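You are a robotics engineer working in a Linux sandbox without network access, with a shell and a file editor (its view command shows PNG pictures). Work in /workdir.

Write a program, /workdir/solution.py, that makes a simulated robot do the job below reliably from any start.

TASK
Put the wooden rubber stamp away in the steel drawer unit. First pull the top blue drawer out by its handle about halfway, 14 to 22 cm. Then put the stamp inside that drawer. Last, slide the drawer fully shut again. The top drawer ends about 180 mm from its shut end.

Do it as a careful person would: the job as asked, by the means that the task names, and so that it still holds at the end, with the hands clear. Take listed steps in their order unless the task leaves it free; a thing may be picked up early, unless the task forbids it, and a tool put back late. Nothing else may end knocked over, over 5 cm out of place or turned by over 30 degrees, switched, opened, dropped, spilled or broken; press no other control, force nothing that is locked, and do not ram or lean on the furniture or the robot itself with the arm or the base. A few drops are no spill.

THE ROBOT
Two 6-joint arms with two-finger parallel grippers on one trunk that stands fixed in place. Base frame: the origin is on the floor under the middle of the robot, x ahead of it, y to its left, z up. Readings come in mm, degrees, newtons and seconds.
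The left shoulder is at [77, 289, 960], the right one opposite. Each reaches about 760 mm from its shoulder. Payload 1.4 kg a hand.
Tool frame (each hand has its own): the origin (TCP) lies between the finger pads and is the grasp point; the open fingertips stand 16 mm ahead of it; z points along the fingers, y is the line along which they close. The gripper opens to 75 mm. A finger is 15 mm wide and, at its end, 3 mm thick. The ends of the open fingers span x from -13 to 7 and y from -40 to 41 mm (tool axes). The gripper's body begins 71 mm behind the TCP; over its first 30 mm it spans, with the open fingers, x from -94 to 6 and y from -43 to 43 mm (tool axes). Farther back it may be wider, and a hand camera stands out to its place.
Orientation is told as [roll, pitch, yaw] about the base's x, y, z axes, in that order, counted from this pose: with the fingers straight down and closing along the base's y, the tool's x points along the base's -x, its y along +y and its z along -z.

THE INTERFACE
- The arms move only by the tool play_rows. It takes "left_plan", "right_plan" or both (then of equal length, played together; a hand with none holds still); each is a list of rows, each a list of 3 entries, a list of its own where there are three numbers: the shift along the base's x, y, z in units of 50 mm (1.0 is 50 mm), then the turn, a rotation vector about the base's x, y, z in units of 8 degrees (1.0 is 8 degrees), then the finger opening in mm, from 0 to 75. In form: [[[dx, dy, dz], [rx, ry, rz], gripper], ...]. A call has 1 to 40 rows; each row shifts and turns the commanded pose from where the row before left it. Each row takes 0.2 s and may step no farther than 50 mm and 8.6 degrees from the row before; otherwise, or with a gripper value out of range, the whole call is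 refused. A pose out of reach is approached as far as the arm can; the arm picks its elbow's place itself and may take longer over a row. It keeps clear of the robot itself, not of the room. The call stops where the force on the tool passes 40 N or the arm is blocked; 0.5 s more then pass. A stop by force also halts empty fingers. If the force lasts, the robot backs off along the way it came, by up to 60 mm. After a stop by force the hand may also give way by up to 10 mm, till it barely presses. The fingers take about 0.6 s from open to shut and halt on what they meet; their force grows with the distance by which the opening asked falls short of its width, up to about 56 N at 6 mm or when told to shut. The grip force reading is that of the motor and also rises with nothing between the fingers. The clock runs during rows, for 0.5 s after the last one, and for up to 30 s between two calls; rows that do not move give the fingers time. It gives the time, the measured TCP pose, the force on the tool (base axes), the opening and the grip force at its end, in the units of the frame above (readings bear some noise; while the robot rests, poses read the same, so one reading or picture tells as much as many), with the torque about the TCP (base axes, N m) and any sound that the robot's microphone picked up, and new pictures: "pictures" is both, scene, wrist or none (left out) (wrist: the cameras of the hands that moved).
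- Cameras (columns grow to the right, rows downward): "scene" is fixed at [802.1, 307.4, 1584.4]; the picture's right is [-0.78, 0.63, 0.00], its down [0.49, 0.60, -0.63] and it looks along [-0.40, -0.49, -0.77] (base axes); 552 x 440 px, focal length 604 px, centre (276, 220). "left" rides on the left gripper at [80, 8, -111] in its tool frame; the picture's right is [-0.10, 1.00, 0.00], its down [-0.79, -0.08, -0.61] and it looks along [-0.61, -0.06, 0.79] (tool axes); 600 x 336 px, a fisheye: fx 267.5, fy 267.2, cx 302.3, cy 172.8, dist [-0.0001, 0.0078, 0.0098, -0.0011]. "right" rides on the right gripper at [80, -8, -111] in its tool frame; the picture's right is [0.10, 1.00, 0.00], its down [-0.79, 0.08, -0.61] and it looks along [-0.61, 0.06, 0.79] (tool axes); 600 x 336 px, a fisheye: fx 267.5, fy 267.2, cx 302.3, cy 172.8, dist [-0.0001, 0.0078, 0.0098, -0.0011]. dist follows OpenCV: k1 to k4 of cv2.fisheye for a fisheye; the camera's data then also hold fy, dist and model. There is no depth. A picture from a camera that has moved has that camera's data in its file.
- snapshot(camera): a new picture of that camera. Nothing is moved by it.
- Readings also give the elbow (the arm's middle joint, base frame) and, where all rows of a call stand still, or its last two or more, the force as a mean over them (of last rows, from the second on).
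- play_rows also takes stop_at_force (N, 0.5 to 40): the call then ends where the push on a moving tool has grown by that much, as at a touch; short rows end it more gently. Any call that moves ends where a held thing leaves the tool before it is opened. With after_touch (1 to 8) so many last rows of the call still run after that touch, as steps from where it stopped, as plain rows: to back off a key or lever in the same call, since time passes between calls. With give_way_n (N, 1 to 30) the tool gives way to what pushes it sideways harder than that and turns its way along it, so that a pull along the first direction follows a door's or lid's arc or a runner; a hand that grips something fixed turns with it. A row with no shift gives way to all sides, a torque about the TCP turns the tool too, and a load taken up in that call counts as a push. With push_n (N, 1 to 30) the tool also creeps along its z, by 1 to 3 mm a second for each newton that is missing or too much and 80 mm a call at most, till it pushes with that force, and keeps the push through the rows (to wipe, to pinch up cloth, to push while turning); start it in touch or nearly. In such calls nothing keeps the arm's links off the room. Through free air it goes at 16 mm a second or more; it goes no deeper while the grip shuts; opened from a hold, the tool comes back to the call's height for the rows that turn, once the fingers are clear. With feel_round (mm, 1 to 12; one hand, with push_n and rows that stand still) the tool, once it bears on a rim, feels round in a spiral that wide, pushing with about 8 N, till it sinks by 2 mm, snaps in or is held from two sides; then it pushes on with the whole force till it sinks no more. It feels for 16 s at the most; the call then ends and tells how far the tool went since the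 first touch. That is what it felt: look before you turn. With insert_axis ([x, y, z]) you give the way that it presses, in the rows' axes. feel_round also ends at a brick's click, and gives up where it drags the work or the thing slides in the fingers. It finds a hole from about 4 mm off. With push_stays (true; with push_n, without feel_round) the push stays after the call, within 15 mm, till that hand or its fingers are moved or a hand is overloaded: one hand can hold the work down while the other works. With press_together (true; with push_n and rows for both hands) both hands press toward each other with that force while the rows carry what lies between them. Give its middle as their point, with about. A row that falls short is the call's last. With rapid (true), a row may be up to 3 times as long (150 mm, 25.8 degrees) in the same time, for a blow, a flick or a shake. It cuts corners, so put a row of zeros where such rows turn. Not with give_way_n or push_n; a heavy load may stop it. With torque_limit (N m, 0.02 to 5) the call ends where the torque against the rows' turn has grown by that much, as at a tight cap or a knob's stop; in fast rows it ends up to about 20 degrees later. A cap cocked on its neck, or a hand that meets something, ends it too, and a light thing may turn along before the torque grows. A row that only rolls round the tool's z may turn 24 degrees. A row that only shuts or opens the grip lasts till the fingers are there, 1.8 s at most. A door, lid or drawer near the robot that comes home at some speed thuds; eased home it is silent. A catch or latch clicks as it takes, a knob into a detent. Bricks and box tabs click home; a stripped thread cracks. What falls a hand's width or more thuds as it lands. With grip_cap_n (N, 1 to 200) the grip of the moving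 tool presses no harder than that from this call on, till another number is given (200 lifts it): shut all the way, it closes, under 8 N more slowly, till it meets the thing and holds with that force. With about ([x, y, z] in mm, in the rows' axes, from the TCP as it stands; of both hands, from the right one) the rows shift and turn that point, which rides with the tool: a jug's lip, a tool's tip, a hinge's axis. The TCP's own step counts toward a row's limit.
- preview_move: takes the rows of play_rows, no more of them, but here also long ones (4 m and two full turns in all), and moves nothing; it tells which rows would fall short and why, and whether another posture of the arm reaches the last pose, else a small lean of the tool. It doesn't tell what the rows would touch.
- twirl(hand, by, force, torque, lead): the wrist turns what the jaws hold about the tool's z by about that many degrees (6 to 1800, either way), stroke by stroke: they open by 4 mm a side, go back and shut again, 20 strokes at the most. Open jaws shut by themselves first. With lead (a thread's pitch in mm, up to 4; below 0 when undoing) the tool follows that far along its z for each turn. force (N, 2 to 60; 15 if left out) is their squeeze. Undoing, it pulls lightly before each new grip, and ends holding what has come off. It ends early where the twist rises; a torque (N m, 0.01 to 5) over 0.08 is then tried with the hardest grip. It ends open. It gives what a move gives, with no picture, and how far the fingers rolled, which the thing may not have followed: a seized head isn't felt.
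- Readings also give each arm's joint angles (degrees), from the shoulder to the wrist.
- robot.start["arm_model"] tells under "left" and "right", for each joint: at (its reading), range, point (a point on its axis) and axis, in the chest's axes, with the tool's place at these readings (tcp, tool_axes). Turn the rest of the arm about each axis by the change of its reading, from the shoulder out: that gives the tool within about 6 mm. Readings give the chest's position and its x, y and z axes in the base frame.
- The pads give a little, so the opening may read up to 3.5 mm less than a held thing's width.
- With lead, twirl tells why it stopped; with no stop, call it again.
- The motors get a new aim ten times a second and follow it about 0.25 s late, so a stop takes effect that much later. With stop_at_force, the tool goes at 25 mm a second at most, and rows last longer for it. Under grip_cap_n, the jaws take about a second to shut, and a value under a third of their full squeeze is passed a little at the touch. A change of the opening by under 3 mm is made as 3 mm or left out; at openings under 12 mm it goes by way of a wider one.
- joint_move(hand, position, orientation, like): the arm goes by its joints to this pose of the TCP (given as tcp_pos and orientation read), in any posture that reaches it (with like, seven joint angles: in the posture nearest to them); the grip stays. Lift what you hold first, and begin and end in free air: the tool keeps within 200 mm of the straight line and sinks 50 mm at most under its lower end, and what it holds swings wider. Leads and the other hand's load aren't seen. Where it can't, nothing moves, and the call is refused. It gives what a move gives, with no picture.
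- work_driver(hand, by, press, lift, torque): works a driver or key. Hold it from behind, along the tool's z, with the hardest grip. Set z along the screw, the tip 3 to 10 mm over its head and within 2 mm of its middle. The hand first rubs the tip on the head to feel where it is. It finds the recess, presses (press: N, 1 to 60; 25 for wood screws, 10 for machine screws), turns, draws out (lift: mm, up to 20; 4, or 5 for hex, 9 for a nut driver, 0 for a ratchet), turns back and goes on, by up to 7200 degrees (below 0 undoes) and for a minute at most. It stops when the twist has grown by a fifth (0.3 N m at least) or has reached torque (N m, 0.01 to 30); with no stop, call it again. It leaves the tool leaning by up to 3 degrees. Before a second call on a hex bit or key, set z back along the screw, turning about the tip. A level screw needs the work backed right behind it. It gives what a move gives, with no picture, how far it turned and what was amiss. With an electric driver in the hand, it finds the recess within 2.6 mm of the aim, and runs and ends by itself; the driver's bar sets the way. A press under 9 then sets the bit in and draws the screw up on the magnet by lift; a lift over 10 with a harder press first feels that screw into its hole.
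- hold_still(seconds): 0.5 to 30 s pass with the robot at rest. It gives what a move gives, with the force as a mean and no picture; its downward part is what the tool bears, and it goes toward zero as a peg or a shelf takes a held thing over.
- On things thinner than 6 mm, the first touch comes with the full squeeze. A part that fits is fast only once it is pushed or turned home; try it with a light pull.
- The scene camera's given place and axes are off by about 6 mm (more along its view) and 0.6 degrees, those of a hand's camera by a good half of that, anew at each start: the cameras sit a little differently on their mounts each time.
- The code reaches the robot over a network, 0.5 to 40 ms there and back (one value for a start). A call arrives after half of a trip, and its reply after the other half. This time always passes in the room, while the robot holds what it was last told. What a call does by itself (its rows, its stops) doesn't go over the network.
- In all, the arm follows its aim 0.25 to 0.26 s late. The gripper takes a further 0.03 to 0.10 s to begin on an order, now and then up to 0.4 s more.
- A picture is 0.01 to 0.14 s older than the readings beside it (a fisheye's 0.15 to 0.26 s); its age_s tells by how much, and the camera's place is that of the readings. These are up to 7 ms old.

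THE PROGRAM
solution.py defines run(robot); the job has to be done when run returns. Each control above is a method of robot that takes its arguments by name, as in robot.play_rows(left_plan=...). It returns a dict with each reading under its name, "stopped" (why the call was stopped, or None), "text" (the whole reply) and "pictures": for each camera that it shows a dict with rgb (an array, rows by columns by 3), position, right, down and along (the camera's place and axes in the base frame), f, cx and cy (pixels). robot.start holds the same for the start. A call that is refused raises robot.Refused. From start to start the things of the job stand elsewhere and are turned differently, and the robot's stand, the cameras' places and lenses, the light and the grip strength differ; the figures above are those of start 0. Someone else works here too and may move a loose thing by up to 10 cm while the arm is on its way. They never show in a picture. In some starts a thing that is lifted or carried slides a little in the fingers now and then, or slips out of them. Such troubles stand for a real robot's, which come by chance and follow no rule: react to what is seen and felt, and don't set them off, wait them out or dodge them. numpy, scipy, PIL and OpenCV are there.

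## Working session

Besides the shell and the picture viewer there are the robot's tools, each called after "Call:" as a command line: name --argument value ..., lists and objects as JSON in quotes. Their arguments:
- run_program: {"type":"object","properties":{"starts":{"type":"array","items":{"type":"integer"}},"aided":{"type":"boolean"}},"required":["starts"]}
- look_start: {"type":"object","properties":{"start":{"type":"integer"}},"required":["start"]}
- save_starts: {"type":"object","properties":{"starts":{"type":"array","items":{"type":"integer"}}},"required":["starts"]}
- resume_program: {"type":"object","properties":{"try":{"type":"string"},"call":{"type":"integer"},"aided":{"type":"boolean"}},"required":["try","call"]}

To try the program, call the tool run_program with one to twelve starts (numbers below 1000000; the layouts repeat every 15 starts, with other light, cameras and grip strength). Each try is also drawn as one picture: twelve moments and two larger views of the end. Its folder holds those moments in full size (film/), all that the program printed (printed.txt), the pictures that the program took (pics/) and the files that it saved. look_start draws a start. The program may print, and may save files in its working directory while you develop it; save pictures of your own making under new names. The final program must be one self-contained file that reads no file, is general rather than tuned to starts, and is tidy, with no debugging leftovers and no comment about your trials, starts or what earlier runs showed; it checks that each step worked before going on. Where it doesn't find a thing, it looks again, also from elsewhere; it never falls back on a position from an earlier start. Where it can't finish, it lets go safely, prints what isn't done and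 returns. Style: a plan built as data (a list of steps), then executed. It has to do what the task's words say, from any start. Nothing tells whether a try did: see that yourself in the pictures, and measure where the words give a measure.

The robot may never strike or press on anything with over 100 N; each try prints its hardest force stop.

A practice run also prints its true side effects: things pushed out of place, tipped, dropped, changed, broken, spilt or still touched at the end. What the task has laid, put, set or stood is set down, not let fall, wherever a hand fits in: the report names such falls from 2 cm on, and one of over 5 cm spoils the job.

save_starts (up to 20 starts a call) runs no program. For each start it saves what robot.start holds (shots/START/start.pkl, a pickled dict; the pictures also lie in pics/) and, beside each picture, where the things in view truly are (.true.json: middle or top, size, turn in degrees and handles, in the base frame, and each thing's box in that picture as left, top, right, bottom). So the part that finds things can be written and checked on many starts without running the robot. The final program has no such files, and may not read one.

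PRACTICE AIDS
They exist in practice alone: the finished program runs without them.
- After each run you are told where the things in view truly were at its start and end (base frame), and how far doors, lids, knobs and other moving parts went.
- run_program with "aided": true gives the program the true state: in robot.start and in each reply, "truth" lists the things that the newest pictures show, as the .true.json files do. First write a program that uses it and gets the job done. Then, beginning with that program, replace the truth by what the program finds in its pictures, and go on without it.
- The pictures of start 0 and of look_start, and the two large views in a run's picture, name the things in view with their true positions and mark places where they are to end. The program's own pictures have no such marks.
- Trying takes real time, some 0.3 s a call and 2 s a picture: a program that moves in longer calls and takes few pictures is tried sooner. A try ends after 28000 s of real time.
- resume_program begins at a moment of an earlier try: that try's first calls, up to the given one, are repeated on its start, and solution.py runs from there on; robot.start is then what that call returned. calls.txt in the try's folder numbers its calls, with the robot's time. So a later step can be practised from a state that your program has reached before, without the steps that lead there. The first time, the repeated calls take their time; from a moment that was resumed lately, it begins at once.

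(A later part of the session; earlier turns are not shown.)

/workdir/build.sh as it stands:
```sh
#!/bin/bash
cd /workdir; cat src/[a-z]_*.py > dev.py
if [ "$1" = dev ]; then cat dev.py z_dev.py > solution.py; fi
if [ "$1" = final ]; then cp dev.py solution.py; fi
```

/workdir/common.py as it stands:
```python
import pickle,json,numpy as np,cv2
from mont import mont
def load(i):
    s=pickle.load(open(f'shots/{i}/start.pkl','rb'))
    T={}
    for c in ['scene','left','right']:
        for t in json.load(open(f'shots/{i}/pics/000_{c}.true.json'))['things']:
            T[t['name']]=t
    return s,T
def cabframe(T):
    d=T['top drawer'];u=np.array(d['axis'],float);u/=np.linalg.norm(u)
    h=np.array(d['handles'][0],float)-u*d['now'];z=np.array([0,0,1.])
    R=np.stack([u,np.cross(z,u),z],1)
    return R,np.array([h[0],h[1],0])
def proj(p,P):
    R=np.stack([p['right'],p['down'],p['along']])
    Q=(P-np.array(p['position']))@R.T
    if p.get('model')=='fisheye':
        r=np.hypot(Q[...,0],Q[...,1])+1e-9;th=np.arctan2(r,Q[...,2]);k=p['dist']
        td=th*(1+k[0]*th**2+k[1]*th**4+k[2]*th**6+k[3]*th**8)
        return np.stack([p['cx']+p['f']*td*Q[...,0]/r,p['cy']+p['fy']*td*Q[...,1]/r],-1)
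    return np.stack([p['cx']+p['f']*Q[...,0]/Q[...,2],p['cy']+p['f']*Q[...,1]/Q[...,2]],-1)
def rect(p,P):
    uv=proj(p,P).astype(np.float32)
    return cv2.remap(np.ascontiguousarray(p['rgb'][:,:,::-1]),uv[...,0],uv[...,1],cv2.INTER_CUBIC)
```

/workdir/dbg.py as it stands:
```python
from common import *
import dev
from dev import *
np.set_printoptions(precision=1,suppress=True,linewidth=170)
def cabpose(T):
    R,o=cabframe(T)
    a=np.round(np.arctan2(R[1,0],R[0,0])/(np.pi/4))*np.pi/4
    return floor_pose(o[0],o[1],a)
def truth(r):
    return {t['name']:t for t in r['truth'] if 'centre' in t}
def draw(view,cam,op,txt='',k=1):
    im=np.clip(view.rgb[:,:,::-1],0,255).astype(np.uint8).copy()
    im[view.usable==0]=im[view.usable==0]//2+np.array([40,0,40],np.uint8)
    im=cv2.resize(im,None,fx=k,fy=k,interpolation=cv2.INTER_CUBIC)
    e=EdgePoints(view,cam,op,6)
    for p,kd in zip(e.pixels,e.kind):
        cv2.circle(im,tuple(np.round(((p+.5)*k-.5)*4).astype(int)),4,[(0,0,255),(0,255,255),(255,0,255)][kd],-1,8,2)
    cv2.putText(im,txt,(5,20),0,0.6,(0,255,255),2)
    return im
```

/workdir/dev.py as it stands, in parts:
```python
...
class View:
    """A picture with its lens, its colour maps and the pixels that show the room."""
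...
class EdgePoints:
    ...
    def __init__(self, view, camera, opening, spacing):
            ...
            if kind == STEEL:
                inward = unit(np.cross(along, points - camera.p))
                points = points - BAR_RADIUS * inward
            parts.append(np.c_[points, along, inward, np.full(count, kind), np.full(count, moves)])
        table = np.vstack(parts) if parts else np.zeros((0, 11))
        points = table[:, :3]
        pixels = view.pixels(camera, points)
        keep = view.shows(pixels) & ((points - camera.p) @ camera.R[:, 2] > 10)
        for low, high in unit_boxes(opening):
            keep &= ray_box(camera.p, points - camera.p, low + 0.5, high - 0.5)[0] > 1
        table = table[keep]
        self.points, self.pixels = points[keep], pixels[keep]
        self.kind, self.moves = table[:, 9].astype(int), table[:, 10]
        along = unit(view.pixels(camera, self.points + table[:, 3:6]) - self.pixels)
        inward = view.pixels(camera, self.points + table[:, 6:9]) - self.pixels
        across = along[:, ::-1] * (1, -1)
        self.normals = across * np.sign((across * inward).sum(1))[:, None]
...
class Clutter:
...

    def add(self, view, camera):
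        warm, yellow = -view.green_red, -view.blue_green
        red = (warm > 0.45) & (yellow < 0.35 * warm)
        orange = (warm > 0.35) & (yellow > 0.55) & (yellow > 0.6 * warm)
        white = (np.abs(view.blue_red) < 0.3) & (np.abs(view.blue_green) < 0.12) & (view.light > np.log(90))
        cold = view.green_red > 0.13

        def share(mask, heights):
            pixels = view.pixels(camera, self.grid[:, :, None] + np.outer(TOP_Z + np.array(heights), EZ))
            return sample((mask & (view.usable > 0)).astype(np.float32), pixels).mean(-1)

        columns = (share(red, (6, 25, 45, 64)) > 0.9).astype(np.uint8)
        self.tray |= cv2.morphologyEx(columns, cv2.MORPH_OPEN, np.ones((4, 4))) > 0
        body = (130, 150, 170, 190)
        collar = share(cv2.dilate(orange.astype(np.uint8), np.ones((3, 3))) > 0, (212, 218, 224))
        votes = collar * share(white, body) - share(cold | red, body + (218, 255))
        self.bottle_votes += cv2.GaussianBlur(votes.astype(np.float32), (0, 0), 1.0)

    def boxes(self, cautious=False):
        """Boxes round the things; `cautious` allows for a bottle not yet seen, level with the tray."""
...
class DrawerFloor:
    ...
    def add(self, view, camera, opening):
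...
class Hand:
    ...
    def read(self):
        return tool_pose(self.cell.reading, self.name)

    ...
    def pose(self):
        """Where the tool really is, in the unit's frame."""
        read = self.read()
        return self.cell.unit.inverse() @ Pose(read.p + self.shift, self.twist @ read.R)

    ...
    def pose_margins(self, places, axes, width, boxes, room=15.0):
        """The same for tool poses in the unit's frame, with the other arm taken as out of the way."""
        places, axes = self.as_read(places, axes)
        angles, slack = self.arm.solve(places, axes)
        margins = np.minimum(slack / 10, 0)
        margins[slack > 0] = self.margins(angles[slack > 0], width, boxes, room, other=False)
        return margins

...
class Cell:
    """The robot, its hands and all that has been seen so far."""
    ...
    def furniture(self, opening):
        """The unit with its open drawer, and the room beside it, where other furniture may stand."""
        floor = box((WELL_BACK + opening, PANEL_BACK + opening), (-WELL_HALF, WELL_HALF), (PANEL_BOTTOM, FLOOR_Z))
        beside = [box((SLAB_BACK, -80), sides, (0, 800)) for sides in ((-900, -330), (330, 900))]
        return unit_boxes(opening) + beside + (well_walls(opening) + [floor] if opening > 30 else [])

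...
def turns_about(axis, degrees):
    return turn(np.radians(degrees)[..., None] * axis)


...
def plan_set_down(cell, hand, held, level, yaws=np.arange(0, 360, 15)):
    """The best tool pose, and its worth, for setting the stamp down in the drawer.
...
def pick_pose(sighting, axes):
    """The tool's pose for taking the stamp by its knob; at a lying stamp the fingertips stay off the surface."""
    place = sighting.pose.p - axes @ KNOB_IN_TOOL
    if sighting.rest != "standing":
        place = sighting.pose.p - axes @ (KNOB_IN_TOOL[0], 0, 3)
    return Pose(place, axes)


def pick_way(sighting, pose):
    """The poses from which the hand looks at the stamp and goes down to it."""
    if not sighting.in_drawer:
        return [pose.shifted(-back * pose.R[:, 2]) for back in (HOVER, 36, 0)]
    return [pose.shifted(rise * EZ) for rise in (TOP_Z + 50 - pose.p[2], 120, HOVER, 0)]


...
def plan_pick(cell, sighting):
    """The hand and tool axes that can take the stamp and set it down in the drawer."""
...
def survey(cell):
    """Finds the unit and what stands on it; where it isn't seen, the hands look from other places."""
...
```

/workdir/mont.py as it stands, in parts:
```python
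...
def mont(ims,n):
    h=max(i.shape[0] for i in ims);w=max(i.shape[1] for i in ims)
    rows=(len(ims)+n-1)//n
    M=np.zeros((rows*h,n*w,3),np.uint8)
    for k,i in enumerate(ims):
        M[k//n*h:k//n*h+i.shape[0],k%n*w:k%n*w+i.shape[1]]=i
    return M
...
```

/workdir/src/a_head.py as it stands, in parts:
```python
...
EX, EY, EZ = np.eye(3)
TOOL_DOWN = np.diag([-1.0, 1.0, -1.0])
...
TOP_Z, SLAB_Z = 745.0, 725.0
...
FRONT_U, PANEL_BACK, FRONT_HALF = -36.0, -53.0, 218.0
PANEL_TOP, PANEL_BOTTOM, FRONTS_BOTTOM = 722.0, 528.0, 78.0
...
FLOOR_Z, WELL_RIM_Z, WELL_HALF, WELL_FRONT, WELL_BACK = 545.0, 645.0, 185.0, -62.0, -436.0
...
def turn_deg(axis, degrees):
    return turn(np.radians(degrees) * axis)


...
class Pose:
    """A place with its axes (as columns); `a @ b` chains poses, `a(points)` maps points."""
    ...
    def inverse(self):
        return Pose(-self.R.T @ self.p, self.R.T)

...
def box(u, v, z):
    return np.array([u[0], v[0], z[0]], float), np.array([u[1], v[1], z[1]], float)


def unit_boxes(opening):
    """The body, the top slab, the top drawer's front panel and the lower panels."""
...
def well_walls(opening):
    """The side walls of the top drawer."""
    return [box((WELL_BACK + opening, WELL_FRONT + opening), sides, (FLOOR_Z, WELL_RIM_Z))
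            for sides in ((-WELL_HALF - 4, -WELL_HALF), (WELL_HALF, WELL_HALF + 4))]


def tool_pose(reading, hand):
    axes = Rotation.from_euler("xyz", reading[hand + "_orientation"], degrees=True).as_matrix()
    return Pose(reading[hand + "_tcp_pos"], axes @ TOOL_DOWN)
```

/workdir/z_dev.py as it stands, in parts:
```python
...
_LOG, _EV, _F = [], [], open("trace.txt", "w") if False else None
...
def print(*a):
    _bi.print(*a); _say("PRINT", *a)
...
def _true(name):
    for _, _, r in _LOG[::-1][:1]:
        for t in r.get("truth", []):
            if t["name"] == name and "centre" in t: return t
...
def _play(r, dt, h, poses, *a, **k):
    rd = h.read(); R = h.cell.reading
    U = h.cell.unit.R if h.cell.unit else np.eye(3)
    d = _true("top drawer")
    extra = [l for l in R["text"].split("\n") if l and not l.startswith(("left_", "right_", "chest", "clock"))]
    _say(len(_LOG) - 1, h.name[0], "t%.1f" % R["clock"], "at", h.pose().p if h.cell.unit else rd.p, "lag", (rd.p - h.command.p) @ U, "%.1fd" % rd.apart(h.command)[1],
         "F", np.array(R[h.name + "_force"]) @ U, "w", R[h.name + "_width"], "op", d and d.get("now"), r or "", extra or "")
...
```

Call:
run_program --starts '[9]' --aided true

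```text
start 9: the program ran to its end; ended at 59 s after 49 calls; force stops 0; side effects: none; picture: runs/008_start9/film.png
truly, at the start (base frame, mm): top drawer middle [563.0, -97.0, 593.0], slid to 0.0 (shut 0.0, open 360.0); rubber stamp middle [586.0, -229.0, 784.0], turned 77.0 degrees
truly, at the end (base frame, mm): top drawer middle [435.0, 31.0, 593.0], slid to 180.8 (shut 0.0, open 360.0); rubber stamp middle [586.0, -229.0, 784.0], turned 77.0 degrees; top drawer top [487.0, -21.0, 545.0], turned -135.0 degrees; trim ring middle [374.0, 36.0, 551.0], turned -135.0 degrees; trim ring middle [434.0, 96.0, 551.0], turned -135.0 degrees; handle cover middle [487.0, -34.0, 546.0], turned -45.0 degrees; handle cover middle [536.0, 15.0, 546.0], turned -45.0 degrees; trim ring middle [494.0, 156.0, 551.0], turned -135.0 degrees; handle cover middle [586.0, 65.0, 546.0], turned -45.0 degrees; red reject tray middle [654.0, -364.0, 780.0], turned -135.0 degrees
truly, parts that move: top drawer slides from 0 (shut) to 360 (open) mm: 0 at the start, 0 to 180.8 on the way, 180.8 at the end; middle drawer slides from 0 (shut) to 360 (open) mm: 0 at the start, 0 to 0 on the way, 0 at the end
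put the stamp in the drawer: neither hand can take the stamp to the drawer
put the stamp in the drawer: neither hand can take the stamp to the drawer
put the stamp in the drawer: neither hand can take the stamp to the drawer
put the stamp in the drawer: neither hand can take the stamp to the drawer
put the stamp in the drawer: neither hand can take the stamp to the drawer
put the stamp in the drawer: neither hand can take the stamp to the drawer
Not done: put the stamp in the drawer; slide the drawer shut; take the hands clear.
```

```bash
cd /workdir && cat runs/008_start9/trace.txt | cut -c1-260
```

```text
  UNIT (array([438.2,  31. ,   0. ]), [('scene', 1.0), ('left', 1.0)]) err [2.4 0.2] 8.8s
  STAMP scene (array([-293.6,   80.3,  783.6]), 'standing', False, 0.91, 1.0) true [-289.2   77.1  784. ] 0.2s
  plan_pull ['left', 1.0, 48.0, 10.0, -35.0, 180.0] 0.6s
  route 0.0s
4 r t12.5 at [-244.7  424.9 1016.5] lag [-0.7 -2.5 -2.3] 0.4d F [-2.3 -1.5  1.2] w 75.1 op 0.0  ["right joints allow a turn about the tool's z of: [120.0, -120.0]"]
  route 0.0s
5 l t16.4 at [ 87.5 -57.2 714.3] lag [-1.8 -1.   1.9] 0.9d F [-0.3 -0.8  2.6] w 34.3 op 0.0  ["left joints allow a turn about the tool's z of: [190.0, -50.0]"]
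6 l t17.1 at [ 87.5 -57.2 714.3] lag [-1.8 -1.   1.9] 0.9d F [-0.8 -1.1  1.6] w 34.3 op 0.0  ["left joints allow a turn about the tool's z of: [190.0, -50.0]"]
  LOOK 7 True n224 s0.73 op 0.0 true 0.0 shift [-0.4 -2.5  2.6] twist [-2.4  0.4 -1. ] 1.3s
8 l t20.3 at [ 53.3 -45.4 678. ] lag [2.5 0.2 3.8] 0.4d F [ 2.3 -0.2  3.1] w 34.3 op 0.0  ["left joints allow a turn about the tool's z of: [190.0, -50.0]"]
9 l t21.0 at [ 47.  -47.8 677.6] lag [-0.4 -1.2  4.9] 0.8d F [1.  0.4 0.4] w 34.3 op 0.0  ["left joints allow a turn about the tool's z of: [190.0, -50.0]"]
10 l t21.8 at [ 47.1 -47.9 677.5] lag [-0.3 -1.3  4.8] 0.8d F [1.5 0.2 2. ] w 34.3 op 0.0  ["left joints allow a turn about the tool's z of: [190.0, -50.0]"]
  LOOK 11 True n233 s0.78 op 0.0 true 0.0 shift [-0.6 -4.4  1.7] twist [-2.4  0.4 -0.3] 0.9s
12 l t24.2 at [ 23.8 -40.6 651.1] lag [ 0.1 -1.4  2.7] 0.7d F [ 1.7 -0.7 -0.6] w 34.3 op 0.0  ["left joints allow a turn about the tool's z of: [190.0, -40.0]"]
13 l t24.9 at [ 23.9 -40.6 651. ] lag [ 0.2 -1.4  2.6] 0.7d F [ 1.8 -0.3  1.9] w 34.3 op 0.0  ["left joints allow a turn about the tool's z of: [190.0, -40.0]"]
  LOOK 14 True n260 s0.86 op 0.0 true 0.0 shift [-1.4 -4.6  1. ] twist [-2.4  0.4 -0.4] 0.9s
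15 l t27.3 at [ -3.8 -35.5 634. ] lag [-1.4 -2.5  6.6] 1.1d F [3.  1.1 5.3] w 34.3 op 0.0  ["left joints allow a turn about the tool's z of: [190.0, -40.0]"]
16 l t28.0 at [ -1.4 -33.8 630. ] lag [-0.3 -1.6  5.8] 0.8d F [ 0.4 -1.   1.6] w 34.3 op 0.0  ["left joints allow a turn about the tool's z of: [190.0, -40.0]"]
17 l t29.1 at [ -3.6 -33.8 631.8] lag [-2.4 -1.6  7.6] 1.2d F [ 0.8 -1.1  2.9] w 11.2 op 0.1  ["left joints allow a turn about the tool's z of: [190.0, -40.0]"]
18 l t32.6 at [169.5 -34.4 631.6] lag [-9.4 -2.2  7.4] 2.0d F [-4.2  0.9  2.4] w 11.2 op 169.3  ["left joints allow a turn about the tool's z of: [140.0, -60.0]"]
19 l t33.4 at [180.6 -34.3 631.6] lag [-10.3  -2.1   7.4] 1.9d F [-4.4  0.6  1. ] w 11.2 op 180.8  ["left joints allow a turn about the tool's z of: [130.0, -70.0]"]
20 l t34.5 at [179.7 -32.9 632.1] lag [-0.8  1.4  0.5] 0.3d F [-0.1 -1.6 -1.3] w 11.2 op 180.8  ["left joints allow a turn about the tool's z of: [130.0, -70.0]"]
21 l t35.6 at [179.9 -33.4 632. ] lag [-0.6  0.9  0.4] 0.2d F [ 0.6 -0.2 -0.1] w 34.3 op 180.8  ["left joints allow a turn about the tool's z of: [130.0, -70.0]"]
22 l t37.7 at [253.3 -50.3 688.6] lag [ 2.3  0.5 -3.4] 0.7d F [-1.8  0.1 -2.9] w 34.3 op 180.8  ["left joints allow a turn about the tool's z of: [120.0, -80.0]"]
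  plan_view ['left', (array([ 64.2,  98.5, 840. ]), 'z', [0.0, 0.0, -1.0], 'x', [0.17, 0.98, 0.0])] 0.0s
  route 0.6s
23 l t41.7 at [ 67.7  97.2 834.1] lag [ 3.5 -1.3 -5.9] 0.8d F [-0.1 -1.3 -2. ] w 75.1 op 180.8  ["left joints allow a turn about the tool's z of: [200.0, -40.0]"]
24 l t42.4 at [ 67.6  97.3 834.1] lag [ 3.4 -1.2 -5.9] 0.8d F [-0.8 -0.8 -2.6] w 75.1 op 180.8  ["left joints allow a turn about the tool's z of: [200.0, -40.0]"]
  LOOK 25 True n116 s0.43 op 178.6 true 180.8 shift [-4.5 -1.8 -2.2] twist [-1.   0.4 -1.6] 1.2s
  STAMP scene (array([-293.2,   79.8,  784. ]), 'standing', False, 0.91, 1.0) true [-289.2   77.1  784. ] 0.2s
PRINT put the stamp in the drawer: neither hand can take the stamp to the drawer
27 l t44.7 at [ 64.2  99.8 831.1] lag [-0.3 -0.3  0.2] 0.1d F [-0.8  0.7  0. ] w 75.1 op 180.8  ["left joints allow a turn about the tool's z of: [200.0, -40.0]"]
28 l t45.4 at [ 64.2  99.8 831.1] lag [-0.3 -0.3  0.2] 0.1d F [-0.8 -0.6  0.5] w 75.1 op 180.8  ["left joints allow a turn about the tool's z of: [200.0, -40.0]"]
  LOOK 29 True n115 s0.43 op 178.6 true 180.8 shift [-4.4 -1.2 -2. ] twist [-1.   0.4 -1.6] 0.7s
  STAMP left (array([-294.8,   79. ,  783.2]), 'standing', False, 0.9, 1.0) true [-289.2   77.1  784. ] 0.1s
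  STAMP scene (array([-293.6,   80.2,  783.8]), 'standing', False, 0.92, 1.0) true [-289.2   77.1  784. ] 0.2s
PRINT put the stamp in the drawer: neither hand can take the stamp to the drawer
31 l t47.4 at [ 64.3 100.4 831.3] lag [0. 0. 0.] 0.0d F [-0.3 -0.1  0.1] w 75.1 op 180.8  ["left joints allow a turn about the tool's z of: [200.0, -40.0]"]
32 l t48.1 at [ 64.4 100.3 831.3] lag [ 0.1 -0.1  0. ] 0.0d F [-0.1 -0.4  0. ] w 75.1 op 180.8  ["left joints allow a turn about the tool's z of: [200.0, -40.0]"]
  LOOK 33 True n116 s0.43 op 178.6 true 180.8 shift [-4.3 -1.2 -1.9] twist [-1.   0.4 -1.6] 0.8s
  STAMP left (array([-295.2,   78.7,  782.8]), 'standing', False, 0.9, 1.0) true [-289.2   77.1  784. ] 0.1s
  STAMP scene (array([-293.7,   80.2,  783.6]), 'standing', False, 0.91, 1.0) true [-289.2   77.1  784. ] 0.2s
PRINT put the stamp in the drawer: neither hand can take the stamp to the drawer
35 l t50.1 at [ 64.4 100.3 831.4] lag [0. 0. 0.] 0.0d F [ 0.7  0.4 -0.1] w 75.1 op 180.8  ["left joints allow a turn about the tool's z of: [200.0, -40.0]"]
36 l t50.8 at [ 64.4 100.3 831.4] lag [0. 0. 0.] 0.0d F [-0.4 -0.1  0.9] w 75.1 op 180.8  ["left joints allow a turn about the tool's z of: [200.0, -40.0]"]
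  LOOK 37 True n116 s0.43 op 178.6 true 180.8 shift [-4.3 -1.2 -2. ] twist [-1.   0.4 -1.6] 0.8s
  STAMP left (array([-294.2,   79. ,  783.4]), 'standing', False, 0.9, 1.0) true [-289.2   77.1  784. ] 0.1s
  STAMP scene (array([-293.6,   80. ,  783.6]), 'standing', False, 0.91, 1.0) true [-289.2   77.1  784. ] 0.2s
PRINT put the stamp in the drawer: neither hand can take the stamp to the drawer
39 l t52.8 at [ 64.5 100.4 831.3] lag [0.1 0.1 0. ] 0.0d F [-0.1 -0.4  0.3] w 75.1 op 180.8  ["left joints allow a turn about the tool's z of: [200.0, -40.0]"]
40 l t53.5 at [ 64.5 100.4 831.3] lag [0.1 0.1 0. ] 0.0d F [-0.1 -0.1 -0.3] w 75.1 op 180.8  ["left joints allow a turn about the tool's z of: [200.0, -40.0]"]
  LOOK 41 True n116 s0.43 op 178.6 true 180.8 shift [-4.2 -1.3 -2. ] twist [-0.9  0.5 -1.6] 0.9s
  STAMP left (array([-294.6,   78.8,  783. ]), 'standing', False, 0.9, 1.0) true [-289.2   77.1  784. ] 0.2s
  STAMP scene (array([-293.2,   79.8,  783.8]), 'standing', False, 0.91, 1.0) true [-289.2   77.1  784. ] 0.4s
PRINT put the stamp in the drawer: neither hand can take the stamp to the drawer
43 l t56.0 at [ 64.6 100.3 831.3] lag [0. 0. 0.] 0.0d F [-0.4 -0.3  0.9] w 75.1 op 180.8  ["left joints allow a turn about the tool's z of: [200.0, -40.0]"]
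44 l t56.7 at [ 64.6 100.3 831.3] lag [0. 0. 0.] 0.0d F [-1.  -0.6  0.5] w 75.1 op 180.8  ["left joints allow a turn about the tool's z of: [200.0, -40.0]"]
  LOOK 45 True n116 s0.43 op 178.6 true 180.8 shift [-4.3 -1.2 -2.1] twist [-0.9  0.5 -1.6] 0.7s
  STAMP left (array([-295.9,   78.6,  782.7]), 'standing', False, 0.9, 1.0) true [-289.2   77.1  784. ] 0.1s
  STAMP scene (array([-294.1,   80.5,  783.4]), 'standing', False, 0.91, 1.0) true [-289.2   77.1  784. ] 0.2s
PRINT put the stamp in the drawer: neither hand can take the stamp to the drawer
47 l t58.6 at [ 64.5 100.4 831.2] lag [0. 0. 0.] 0.0d F [-0.2  0.1 -0.4] w 75.1 op 180.8  ["left joints allow a turn about the tool's z of: [200.0, -40.0]"]
48 l t59.4 at [ 64.5 100.4 831.2] lag [0. 0. 0.] 0.0d F [ 0.3  0.1 -0.1] w 75.1 op 180.8  ["left joints allow a turn about the tool's z of: [200.0, -40.0]"]
  LOOK 49 True n116 s0.43 op 178.6 true 180.8 shift [-4.2 -1.3 -2. ] twist [-0.9  0.5 -1.6] 0.8s
  STAMP left (array([-295.4,   78. ,  783.3]), 'standing', False, 0.9, 1.0) true [-289.2   77.1  784. ] 0.1s
PRINT Not done: put the stamp in the drawer; slide the drawer shut; take the hands clear.
```

View /workdir/runs/008_start9/film.png

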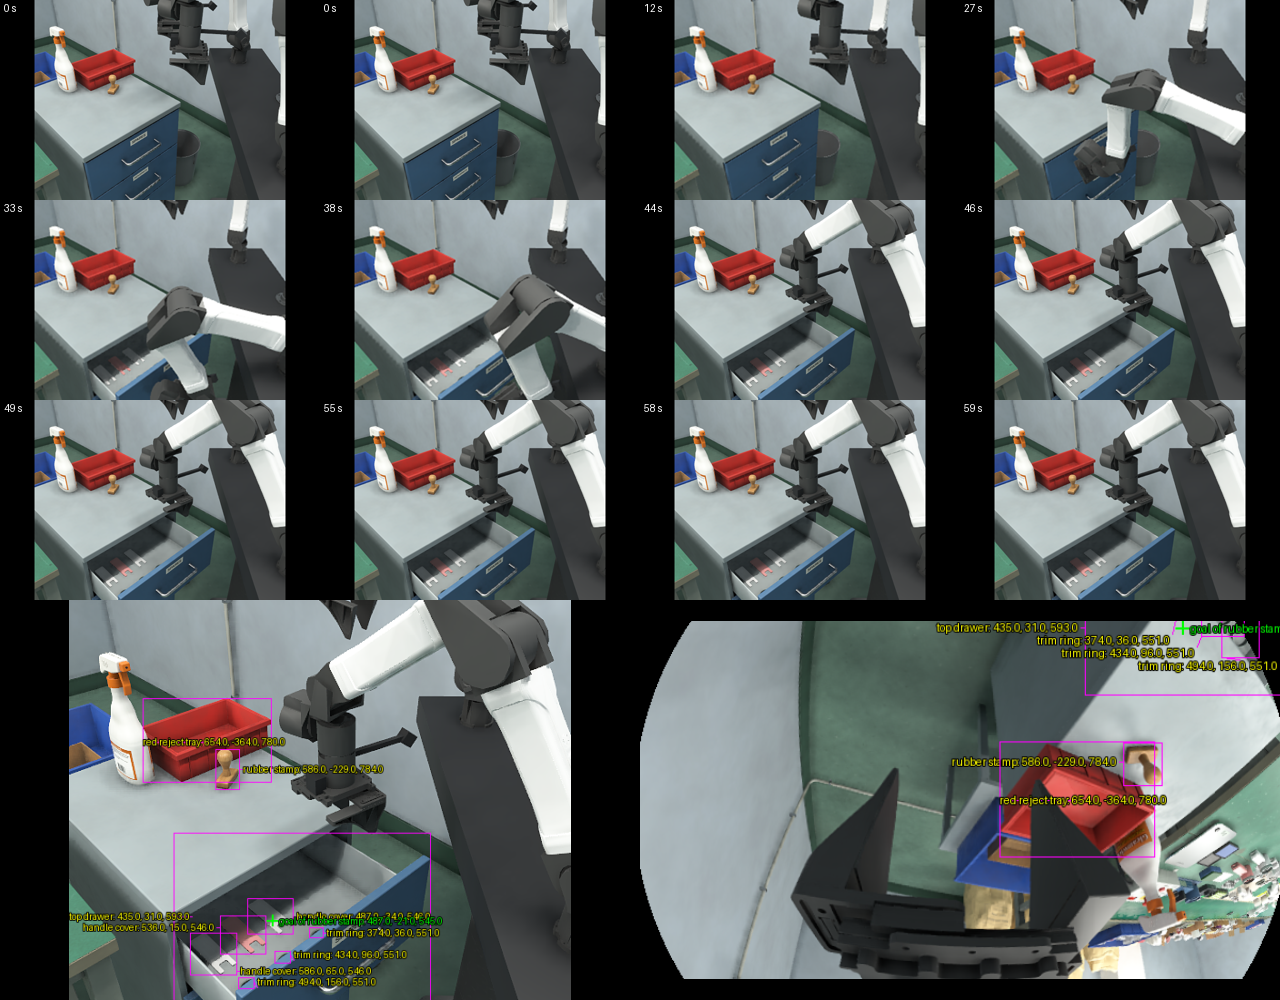

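```bash
cd /workdir && cat > off.py <<'E'
from dbg import *
import os,time,copy
class FakeRobot:
    class Refused(Exception): pass
    def __init__(s,start): s.start=start
    def snapshot(s,camera): return s.start
_fu=dev.find_unit
def cell_for(i):
    s,T=load(i);c=Cell(FakeRobot(s));f=f'cache/{i}.pkl';os.makedirs('cache',exist_ok=True)
    def fu(views):
        if not os.path.exists(f):
            r=_fu(views);pickle.dump(((r[0].p,r[0].R),[(v.name,k.p,k.R,w) for v,k,w in r[1]]),open(f,'wb'))
        a,b=pickle.load(open(f,'rb'));V={v.name:v for v in views}
        return Pose(*a),[(V[n],Pose(p,R),w) for n,p,R,w in b]
    dev.find_unit=fu;survey(c);return c,T
E
cat > p1.py <<'E'
from off import *
import sys
for i in map(int,sys.argv[1:]):
    c,T=cell_for(i);print(i,c.stamp.pose.p,[ (a.round().tolist(),b.round().tolist()) for a,b in c.clutter.boxes(True)],flush=True)
E
export OMP_NUM_THREADS=1; (python p1.py 0 1 2 3 4 5 6 7 8 9 > o1.txt 2>&1 &) ; python p1.py 10 11 12 13 14 15 16 17 18 19 > o2.txt 2>&1; sleep 5; cat o1.txt o2.txt
```

```text
0 [-150.8 -106.6  806.4] [([-552.0, -81.0, 745.0], [-336.0, 189.0, 817.0]), ([-558.0, -225.0, 745.0], [-376.0, 225.0, 1020.0])]
1 [-142.1  102.   806.7] [([-414.0, -153.0, 745.0], [-222.0, 129.0, 817.0]), ([-401.0, -239.0, 745.0], [-271.0, -139.0, 1020.0])]
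2 [-295.   -20.9  806.8] [([-570.0, -141.0, 745.0], [-378.0, 135.0, 817.0]), ([-551.0, -221.0, 745.0], [-421.0, -121.0, 1020.0])]
3 [-244.5  166.8  807.2] [([-552.0, 9.0, 745.0], [-336.0, 231.0, 817.0]), ([-509.0, -95.0, 745.0], [-379.0, 5.0, 1020.0])]
4 [-119.5  -34.6  806.8] [([-540.0, -39.0, 745.0], [-336.0, 81.0, 817.0]), ([-509.0, -143.0, 745.0], [-379.0, -43.0, 1020.0])]
5 [-166.    15.8  806. ] [([-516.0, -129.0, 745.0], [-306.0, 147.0, 817.0]), ([-479.0, -239.0, 745.0], [-349.0, -139.0, 1020.0])]
6 [-103.6  119.7  806.2] [([-426.0, -141.0, 745.0], [-240.0, 141.0, 817.0]), ([-407.0, -221.0, 745.0], [-277.0, -121.0, 1020.0])]
7 [-128.9   58.8  806.8] [([-570.0, -123.0, 745.0], [-390.0, 153.0, 817.0]), ([-558.0, -225.0, 745.0], [-430.0, 225.0, 1020.0])]
8 [-242.3 -108.6  806.5] [([-570.0, -177.0, 745.0], [-372.0, 141.0, 817.0]), ([-557.0, -269.0, 745.0], [-427.0, -169.0, 1020.0])]
9 [-293.2   79.8  807. ] [([-546.0, 3.0, 745.0], [-336.0, 231.0, 817.0]), ([-515.0, -101.0, 745.0], [-385.0, -1.0, 1020.0])]
10 [-51.9  82.3 807.2] [([-552.0, -57.0, 745.0], [-318.0, 219.0, 817.0]), ([-558.0, -225.0, 745.0], [-358.0, 225.0, 1020.0])]
11 [-163.8   -1.6  806.8] [([-456.0, -123.0, 745.0], [-258.0, 147.0, 817.0]), ([-383.0, -227.0, 745.0], [-253.0, -127.0, 1020.0])]
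12 [-83.3 107.1 806.7] [([-552.0, -33.0, 745.0], [-336.0, 231.0, 817.0]), ([-509.0, -131.0, 745.0], [-379.0, -31.0, 1020.0])]
13 [-167.7   28.9  807. ] [([-480.0, -135.0, 745.0], [-276.0, 159.0, 817.0]), ([-461.0, -221.0, 745.0], [-331.0, -121.0, 1020.0])]
14 [-219.4  -59.3  806.5] [([-522.0, -123.0, 745.0], [-312.0, 153.0, 817.0]), ([-558.0, -225.0, 745.0], [-352.0, 225.0, 1020.0])]
15 [-153.2 -104.7  806.6] [([-552.0, -81.0, 745.0], [-336.0, 201.0, 817.0]), ([-558.0, -225.0, 745.0], [-376.0, 225.0, 1020.0])]
16 [-159.5  112.8  804.7] [([-420.0, -135.0, 745.0], [-240.0, 135.0, 817.0]), ([-419.0, -209.0, 745.0], [-289.0, -109.0, 1020.0])]
17 [-295.8  -19.8  806.8] [([-570.0, -135.0, 745.0], [-378.0, 135.0, 817.0]), ([-563.0, -221.0, 745.0], [-433.0, -121.0, 1020.0])]
18 [-244.9  168.8  807.3] [([-552.0, 9.0, 745.0], [-336.0, 231.0, 817.0]), ([-558.0, -225.0, 745.0], [-376.0, 225.0, 1020.0])]
19 [-120.4  -34.7  806.6] [([-540.0, -39.0, 745.0], [-336.0, 81.0, 817.0]), ([-497.0, -143.0, 745.0], [-367.0, -43.0, 1020.0])]
```

```bash
cd /workdir && cat > p2.py <<'E'
from off import *
import sys
c,T=cell_for(9);c.opening=178;s=c.stamp
boxes = unit_boxes(c.opening)[1:3] + well_walls(c.opening) + c.clutter.boxes(cautious=True)
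yaws=np.arange(0,360,30.)
for hand in c.hands:
  for sway in (-30,0,30):
    axes = turns_about(EZ, yaws) @ TOOL_DOWN @ turn_deg(EY, sway)
    ways = [pick_way(s, pick_pose(s, one)) for one in axes]
    places = np.array([[pose.p for pose in way] for way in ways])
    print(hand.name,sway,hand.pose_margins(places, np.repeat(axes[:, None], places.shape[1], 1), 66,boxes).min(1))
    a=axes[0];held=pick_pose(s,a).inverse()@s.pose
    print('   ',plan_set_down(c,hand,held,a,yaws)[1:])
E
OMP_NUM_THREADS=1 python p2.py
```

```text
left -30 [-41.1 -39.5 -35.2 -29.1 -23.4 -20.6 -19.7 -20.8 -23.8 -29.6 -35.6 -39.7]
    (np.float64(0.29945564808508013), np.float64(0.7326311850618893))
left 0 [-24.8 -25.4 -26.9 -29.  -31.  -32.4 -32.9 -32.2 -30.7 -28.7 -26.7 -25.3]
    (np.float64(-1.2637722440873578), np.float64(0.1632609514226317))
left 30 [-13.6 -15.7 -21.3 -30.7 -40.1 -46.6 -48.9 -46.2 -39.3 -29.7 -20.5 -15.2]
    (np.float64(-0.03968333510499045), np.float64(0.43169835818941066))
right -30 [-16.4 -18.8 -19.3 -17.7 -14.4 -10.    2.2   1.1   0.3   0.1   0.5 -12.4]
    (np.float64(1.0393986983255041), np.float64(1.4))
right 0 [ -0.6  -3.8  -5.3  -2.1  -9.6 -11.  -12.4 -13.3 -13.5 -12.9 -11.7 -10.2]
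    (np.float64(1.0392584333256443), np.float64(1.4))
right 30 [ -0.2  -3.7  -5.3  -1.9  -0.6 -13.9 -20.2 -24.2 -25.1 -22.5 -17.  -10.1]
    (np.float64(-1.5440845550783129), np.float64(-0.13156961385959004))
```

```bash
cd /workdir && cat > p2.py <<'E'
from off import *
import sys
c,T=cell_for(9);c.opening=178;s=c.stamp
print(plan_pick(c,s))
L,E=pickle.load(open('runs/008_start9/log.pkl','rb'))
ims=[]
for e in E:
    if e[0]=='look' and e[1]<30:
        _,k,h,p,R,op,f=e
        v=View({**L[k-1][2],'pictures':L[k][2]['pictures']},h);c.clutter.add(v,Pose(p,R))
        print(k,[ (a.round().tolist(),b.round().tolist()) for a,b in c.clutter.boxes(True)])
        ims.append(draw(v,Pose(p,R),op,str(k)))
print(L[k][2].keys())
cv2.imwrite('t.png',mont(ims[:4],2))
E
OMP_NUM_THREADS=1 python p2.py
```

```text
(<dev.Hand object at 0x7f1d471dc050>, array([[ 0.8,  0.3, -0.5],
       [ 0.2, -1. , -0.1],
       [-0.5,  0. , -0.9]]))
7 [([-570.0, 3.0, 745.0], [-336.0, 231.0, 817.0]), ([-479.0, -101.0, 745.0], [-349.0, -1.0, 1020.0])]
11 [([-570.0, 3.0, 745.0], [-264.0, 231.0, 817.0]), ([-485.0, -101.0, 745.0], [-355.0, -1.0, 1020.0])]
14 [([-570.0, 3.0, 745.0], [-264.0, 231.0, 817.0]), ([-485.0, -101.0, 745.0], [-355.0, -1.0, 1020.0])]
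25 [([-570.0, -15.0, 745.0], [-264.0, 231.0, 817.0]), ([-485.0, -101.0, 745.0], [-355.0, -1.0, 1020.0])]
29 [([-570.0, -15.0, 745.0], [-264.0, 231.0, 817.0]), ([-485.0, -101.0, 745.0], [-355.0, -1.0, 1020.0])]
dict_keys(['stopped', 'text', 'taken', 'truth', 'pictures'])
```

View /workdir/t.png

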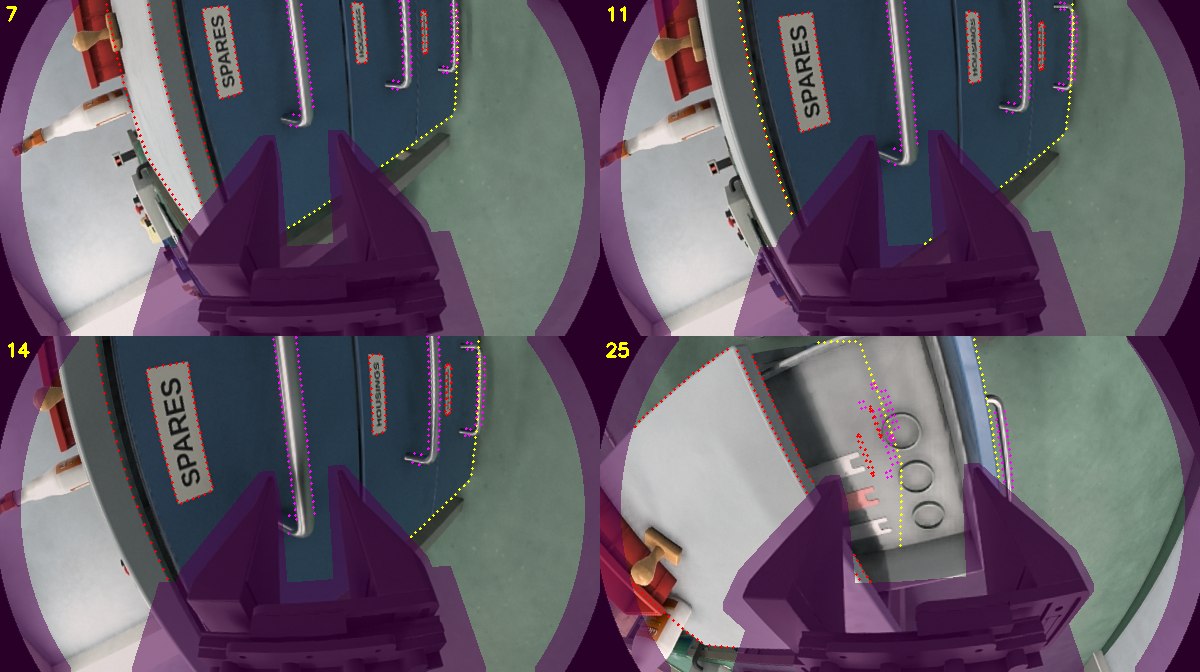

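```bash
cd /workdir && cat > ed.py <<'E'
def sub(f,a,b):
    f='src/'+[x for x in __import__('os').listdir('src') if x.startswith(f)][0] if len(f)==1 else f
    s=open(f).read(); assert s.count(a)==1,(f,a,s.count(a)); open(f,'w').write(s.replace(a,b))
E
python - <<'E'
from ed import sub
sub('a','''def tool_pose(''','''def well_floor(opening):
    return box((WELL_BACK + opening, PANEL_BACK + opening), (-WELL_HALF - 4, WELL_HALF + 4), (PANEL_BOTTOM, FLOOR_Z))


def tool_pose(''')
sub('c','for low, high in unit_boxes(opening):','for low, high in unit_boxes(opening) + well_walls(opening) + [well_floor(opening)]:')
sub('i','''        floor = box((WELL_BACK + opening, PANEL_BACK + opening), (-WELL_HALF, WELL_HALF), (PANEL_BOTTOM, FLOOR_Z))
''','')
sub('i','well_walls(opening) + [floor] if','well_walls(opening) + [well_floor(opening)] if')
sub('f','''    def add(self, view, camera):
        warm,''','''    def add(self, view, camera):
        if camera.p[2] < TOP_Z + 140:
            return
        warm,''')
sub('f','''        self.tray |= cv2.morphologyEx(columns, cv2.MORPH_OPEN, np.ones((4, 4))) > 0
''','''        self.tray &= share(white, (0, 6, 25)) < 0.9
        self.tray |= cv2.morphologyEx(columns, cv2.MORPH_OPEN, np.ones((4, 4))) > 0
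''')
sub('z_dev.py','"chest", "clock"))]','"chest", "clock")) and "joints allow" not in l]')
sub('z_dev.py','''    for _, _, r in _LOG[::-1][:1]:''','''    for _, _, r in _LOG[::-1][:2]:''')
E
./build.sh dev
```

```text
(no output)
```

Call:
run_program --starts '[9,0,1]' --aided true

```text
start 9: the program ran to its end; ended at 142 s after 92 calls; force stops 0; side effects: none; picture: runs/009_start9/film.png
truly, at the start (base frame, mm): top drawer middle [563.0, -97.0, 593.0], slid to 0.0 (shut 0.0, open 360.0); rubber stamp middle [586.0, -229.0, 784.0], turned 77.0 degrees
truly, at the end (base frame, mm): top drawer middle [563.0, -97.0, 593.0], slid to -0.0 (shut 0.0, open 360.0); red reject tray middle [654.0, -364.0, 780.0], turned -135.0 degrees
truly, parts that move: top drawer slides from 0 (shut) to 360 (open) mm: 0 at the start, 0 to 180.4 on the way, -0 at the end; middle drawer slides from 0 (shut) to 360 (open) mm: 0 at the start, 0 to 0 on the way, 0 at the end; spray bottle trigger turns from 0 (shut) to 20 (open) degrees: -0 at the start, -0 to -0 on the way, -0 at the end; kitchen scale tare button slides from 0 (shut) to 2 (open) mm: -0 at the start, -0 to -0 on the way, -0 at the end
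The stamp is in the top drawer, and the drawer is shut.

start 0: the program ran to its end; ended at 135 s after 83 calls; force stops 0; side effects: none; picture: runs/009_start0/film.png
truly, at the start (base frame, mm): top drawer middle [528.0, -203.0, 593.0], slid to 0.0 (shut 0.0, open 360.0); rubber stamp middle [583.0, -106.0, 784.0], turned -62.0 degrees
truly, at the end (base frame, mm): top drawer middle [528.0, -203.0, 593.0], slid to -0.0 (shut 0.0, open 360.0); red reject tray middle [678.0, -411.0, 780.0], turned -135.0 degrees
truly, parts that move: top drawer slides from 0 (shut) to 360 (open) mm: 0 at the start, 0 to 183.3 on the way, -0 at the end; middle drawer slides from 0 (shut) to 360 (open) mm: 0 at the start, 0 to 0 on the way, 0 at the end; spray bottle trigger turns from 0 (shut) to 20 (open) degrees: -0 at the start, -0 to -0 on the way, -0 at the end
The stamp is in the top drawer, and the drawer is shut.

start 1: the program ran to its end; ended at 160 s after 101 calls; force stops 0; side effects: none; picture: runs/009_start1/film.png
truly, at the start (base frame, mm): top drawer middle [617.0, 30.0, 593.0], slid to 0.0 (shut 0.0, open 360.0); rubber stamp middle [584.0, -84.0, 784.0], turned 114.0 degrees; spray bottle trigger middle [737.0, 205.0, 970.0], turned to -0.0 degrees (shut 0.0, open 20.0); spray bottle middle [774.0, 205.0, 880.0], turned 0.0 degrees; red reject tray middle [764.0, 30.0, 780.0], turned -90.0 degrees
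truly, at the end (base frame, mm): top drawer middle [617.0, 30.0, 593.0], slid to -0.0 (shut 0.0, open 360.0)
truly, parts that move: top drawer slides from 0 (shut) to 360 (open) mm: 0 at the start, 0 to 184.1 on the way, -0 at the end; spray bottle trigger turns from 0 (shut) to 20 (open) degrees: -0 at the start, -0 to -0 on the way, -0 at the end; middle drawer slides from 0 (shut) to 360 (open) mm: 0 at the start, 0 to 0 on the way, 0 at the end
The stamp is in the top drawer, and the drawer is shut.
```

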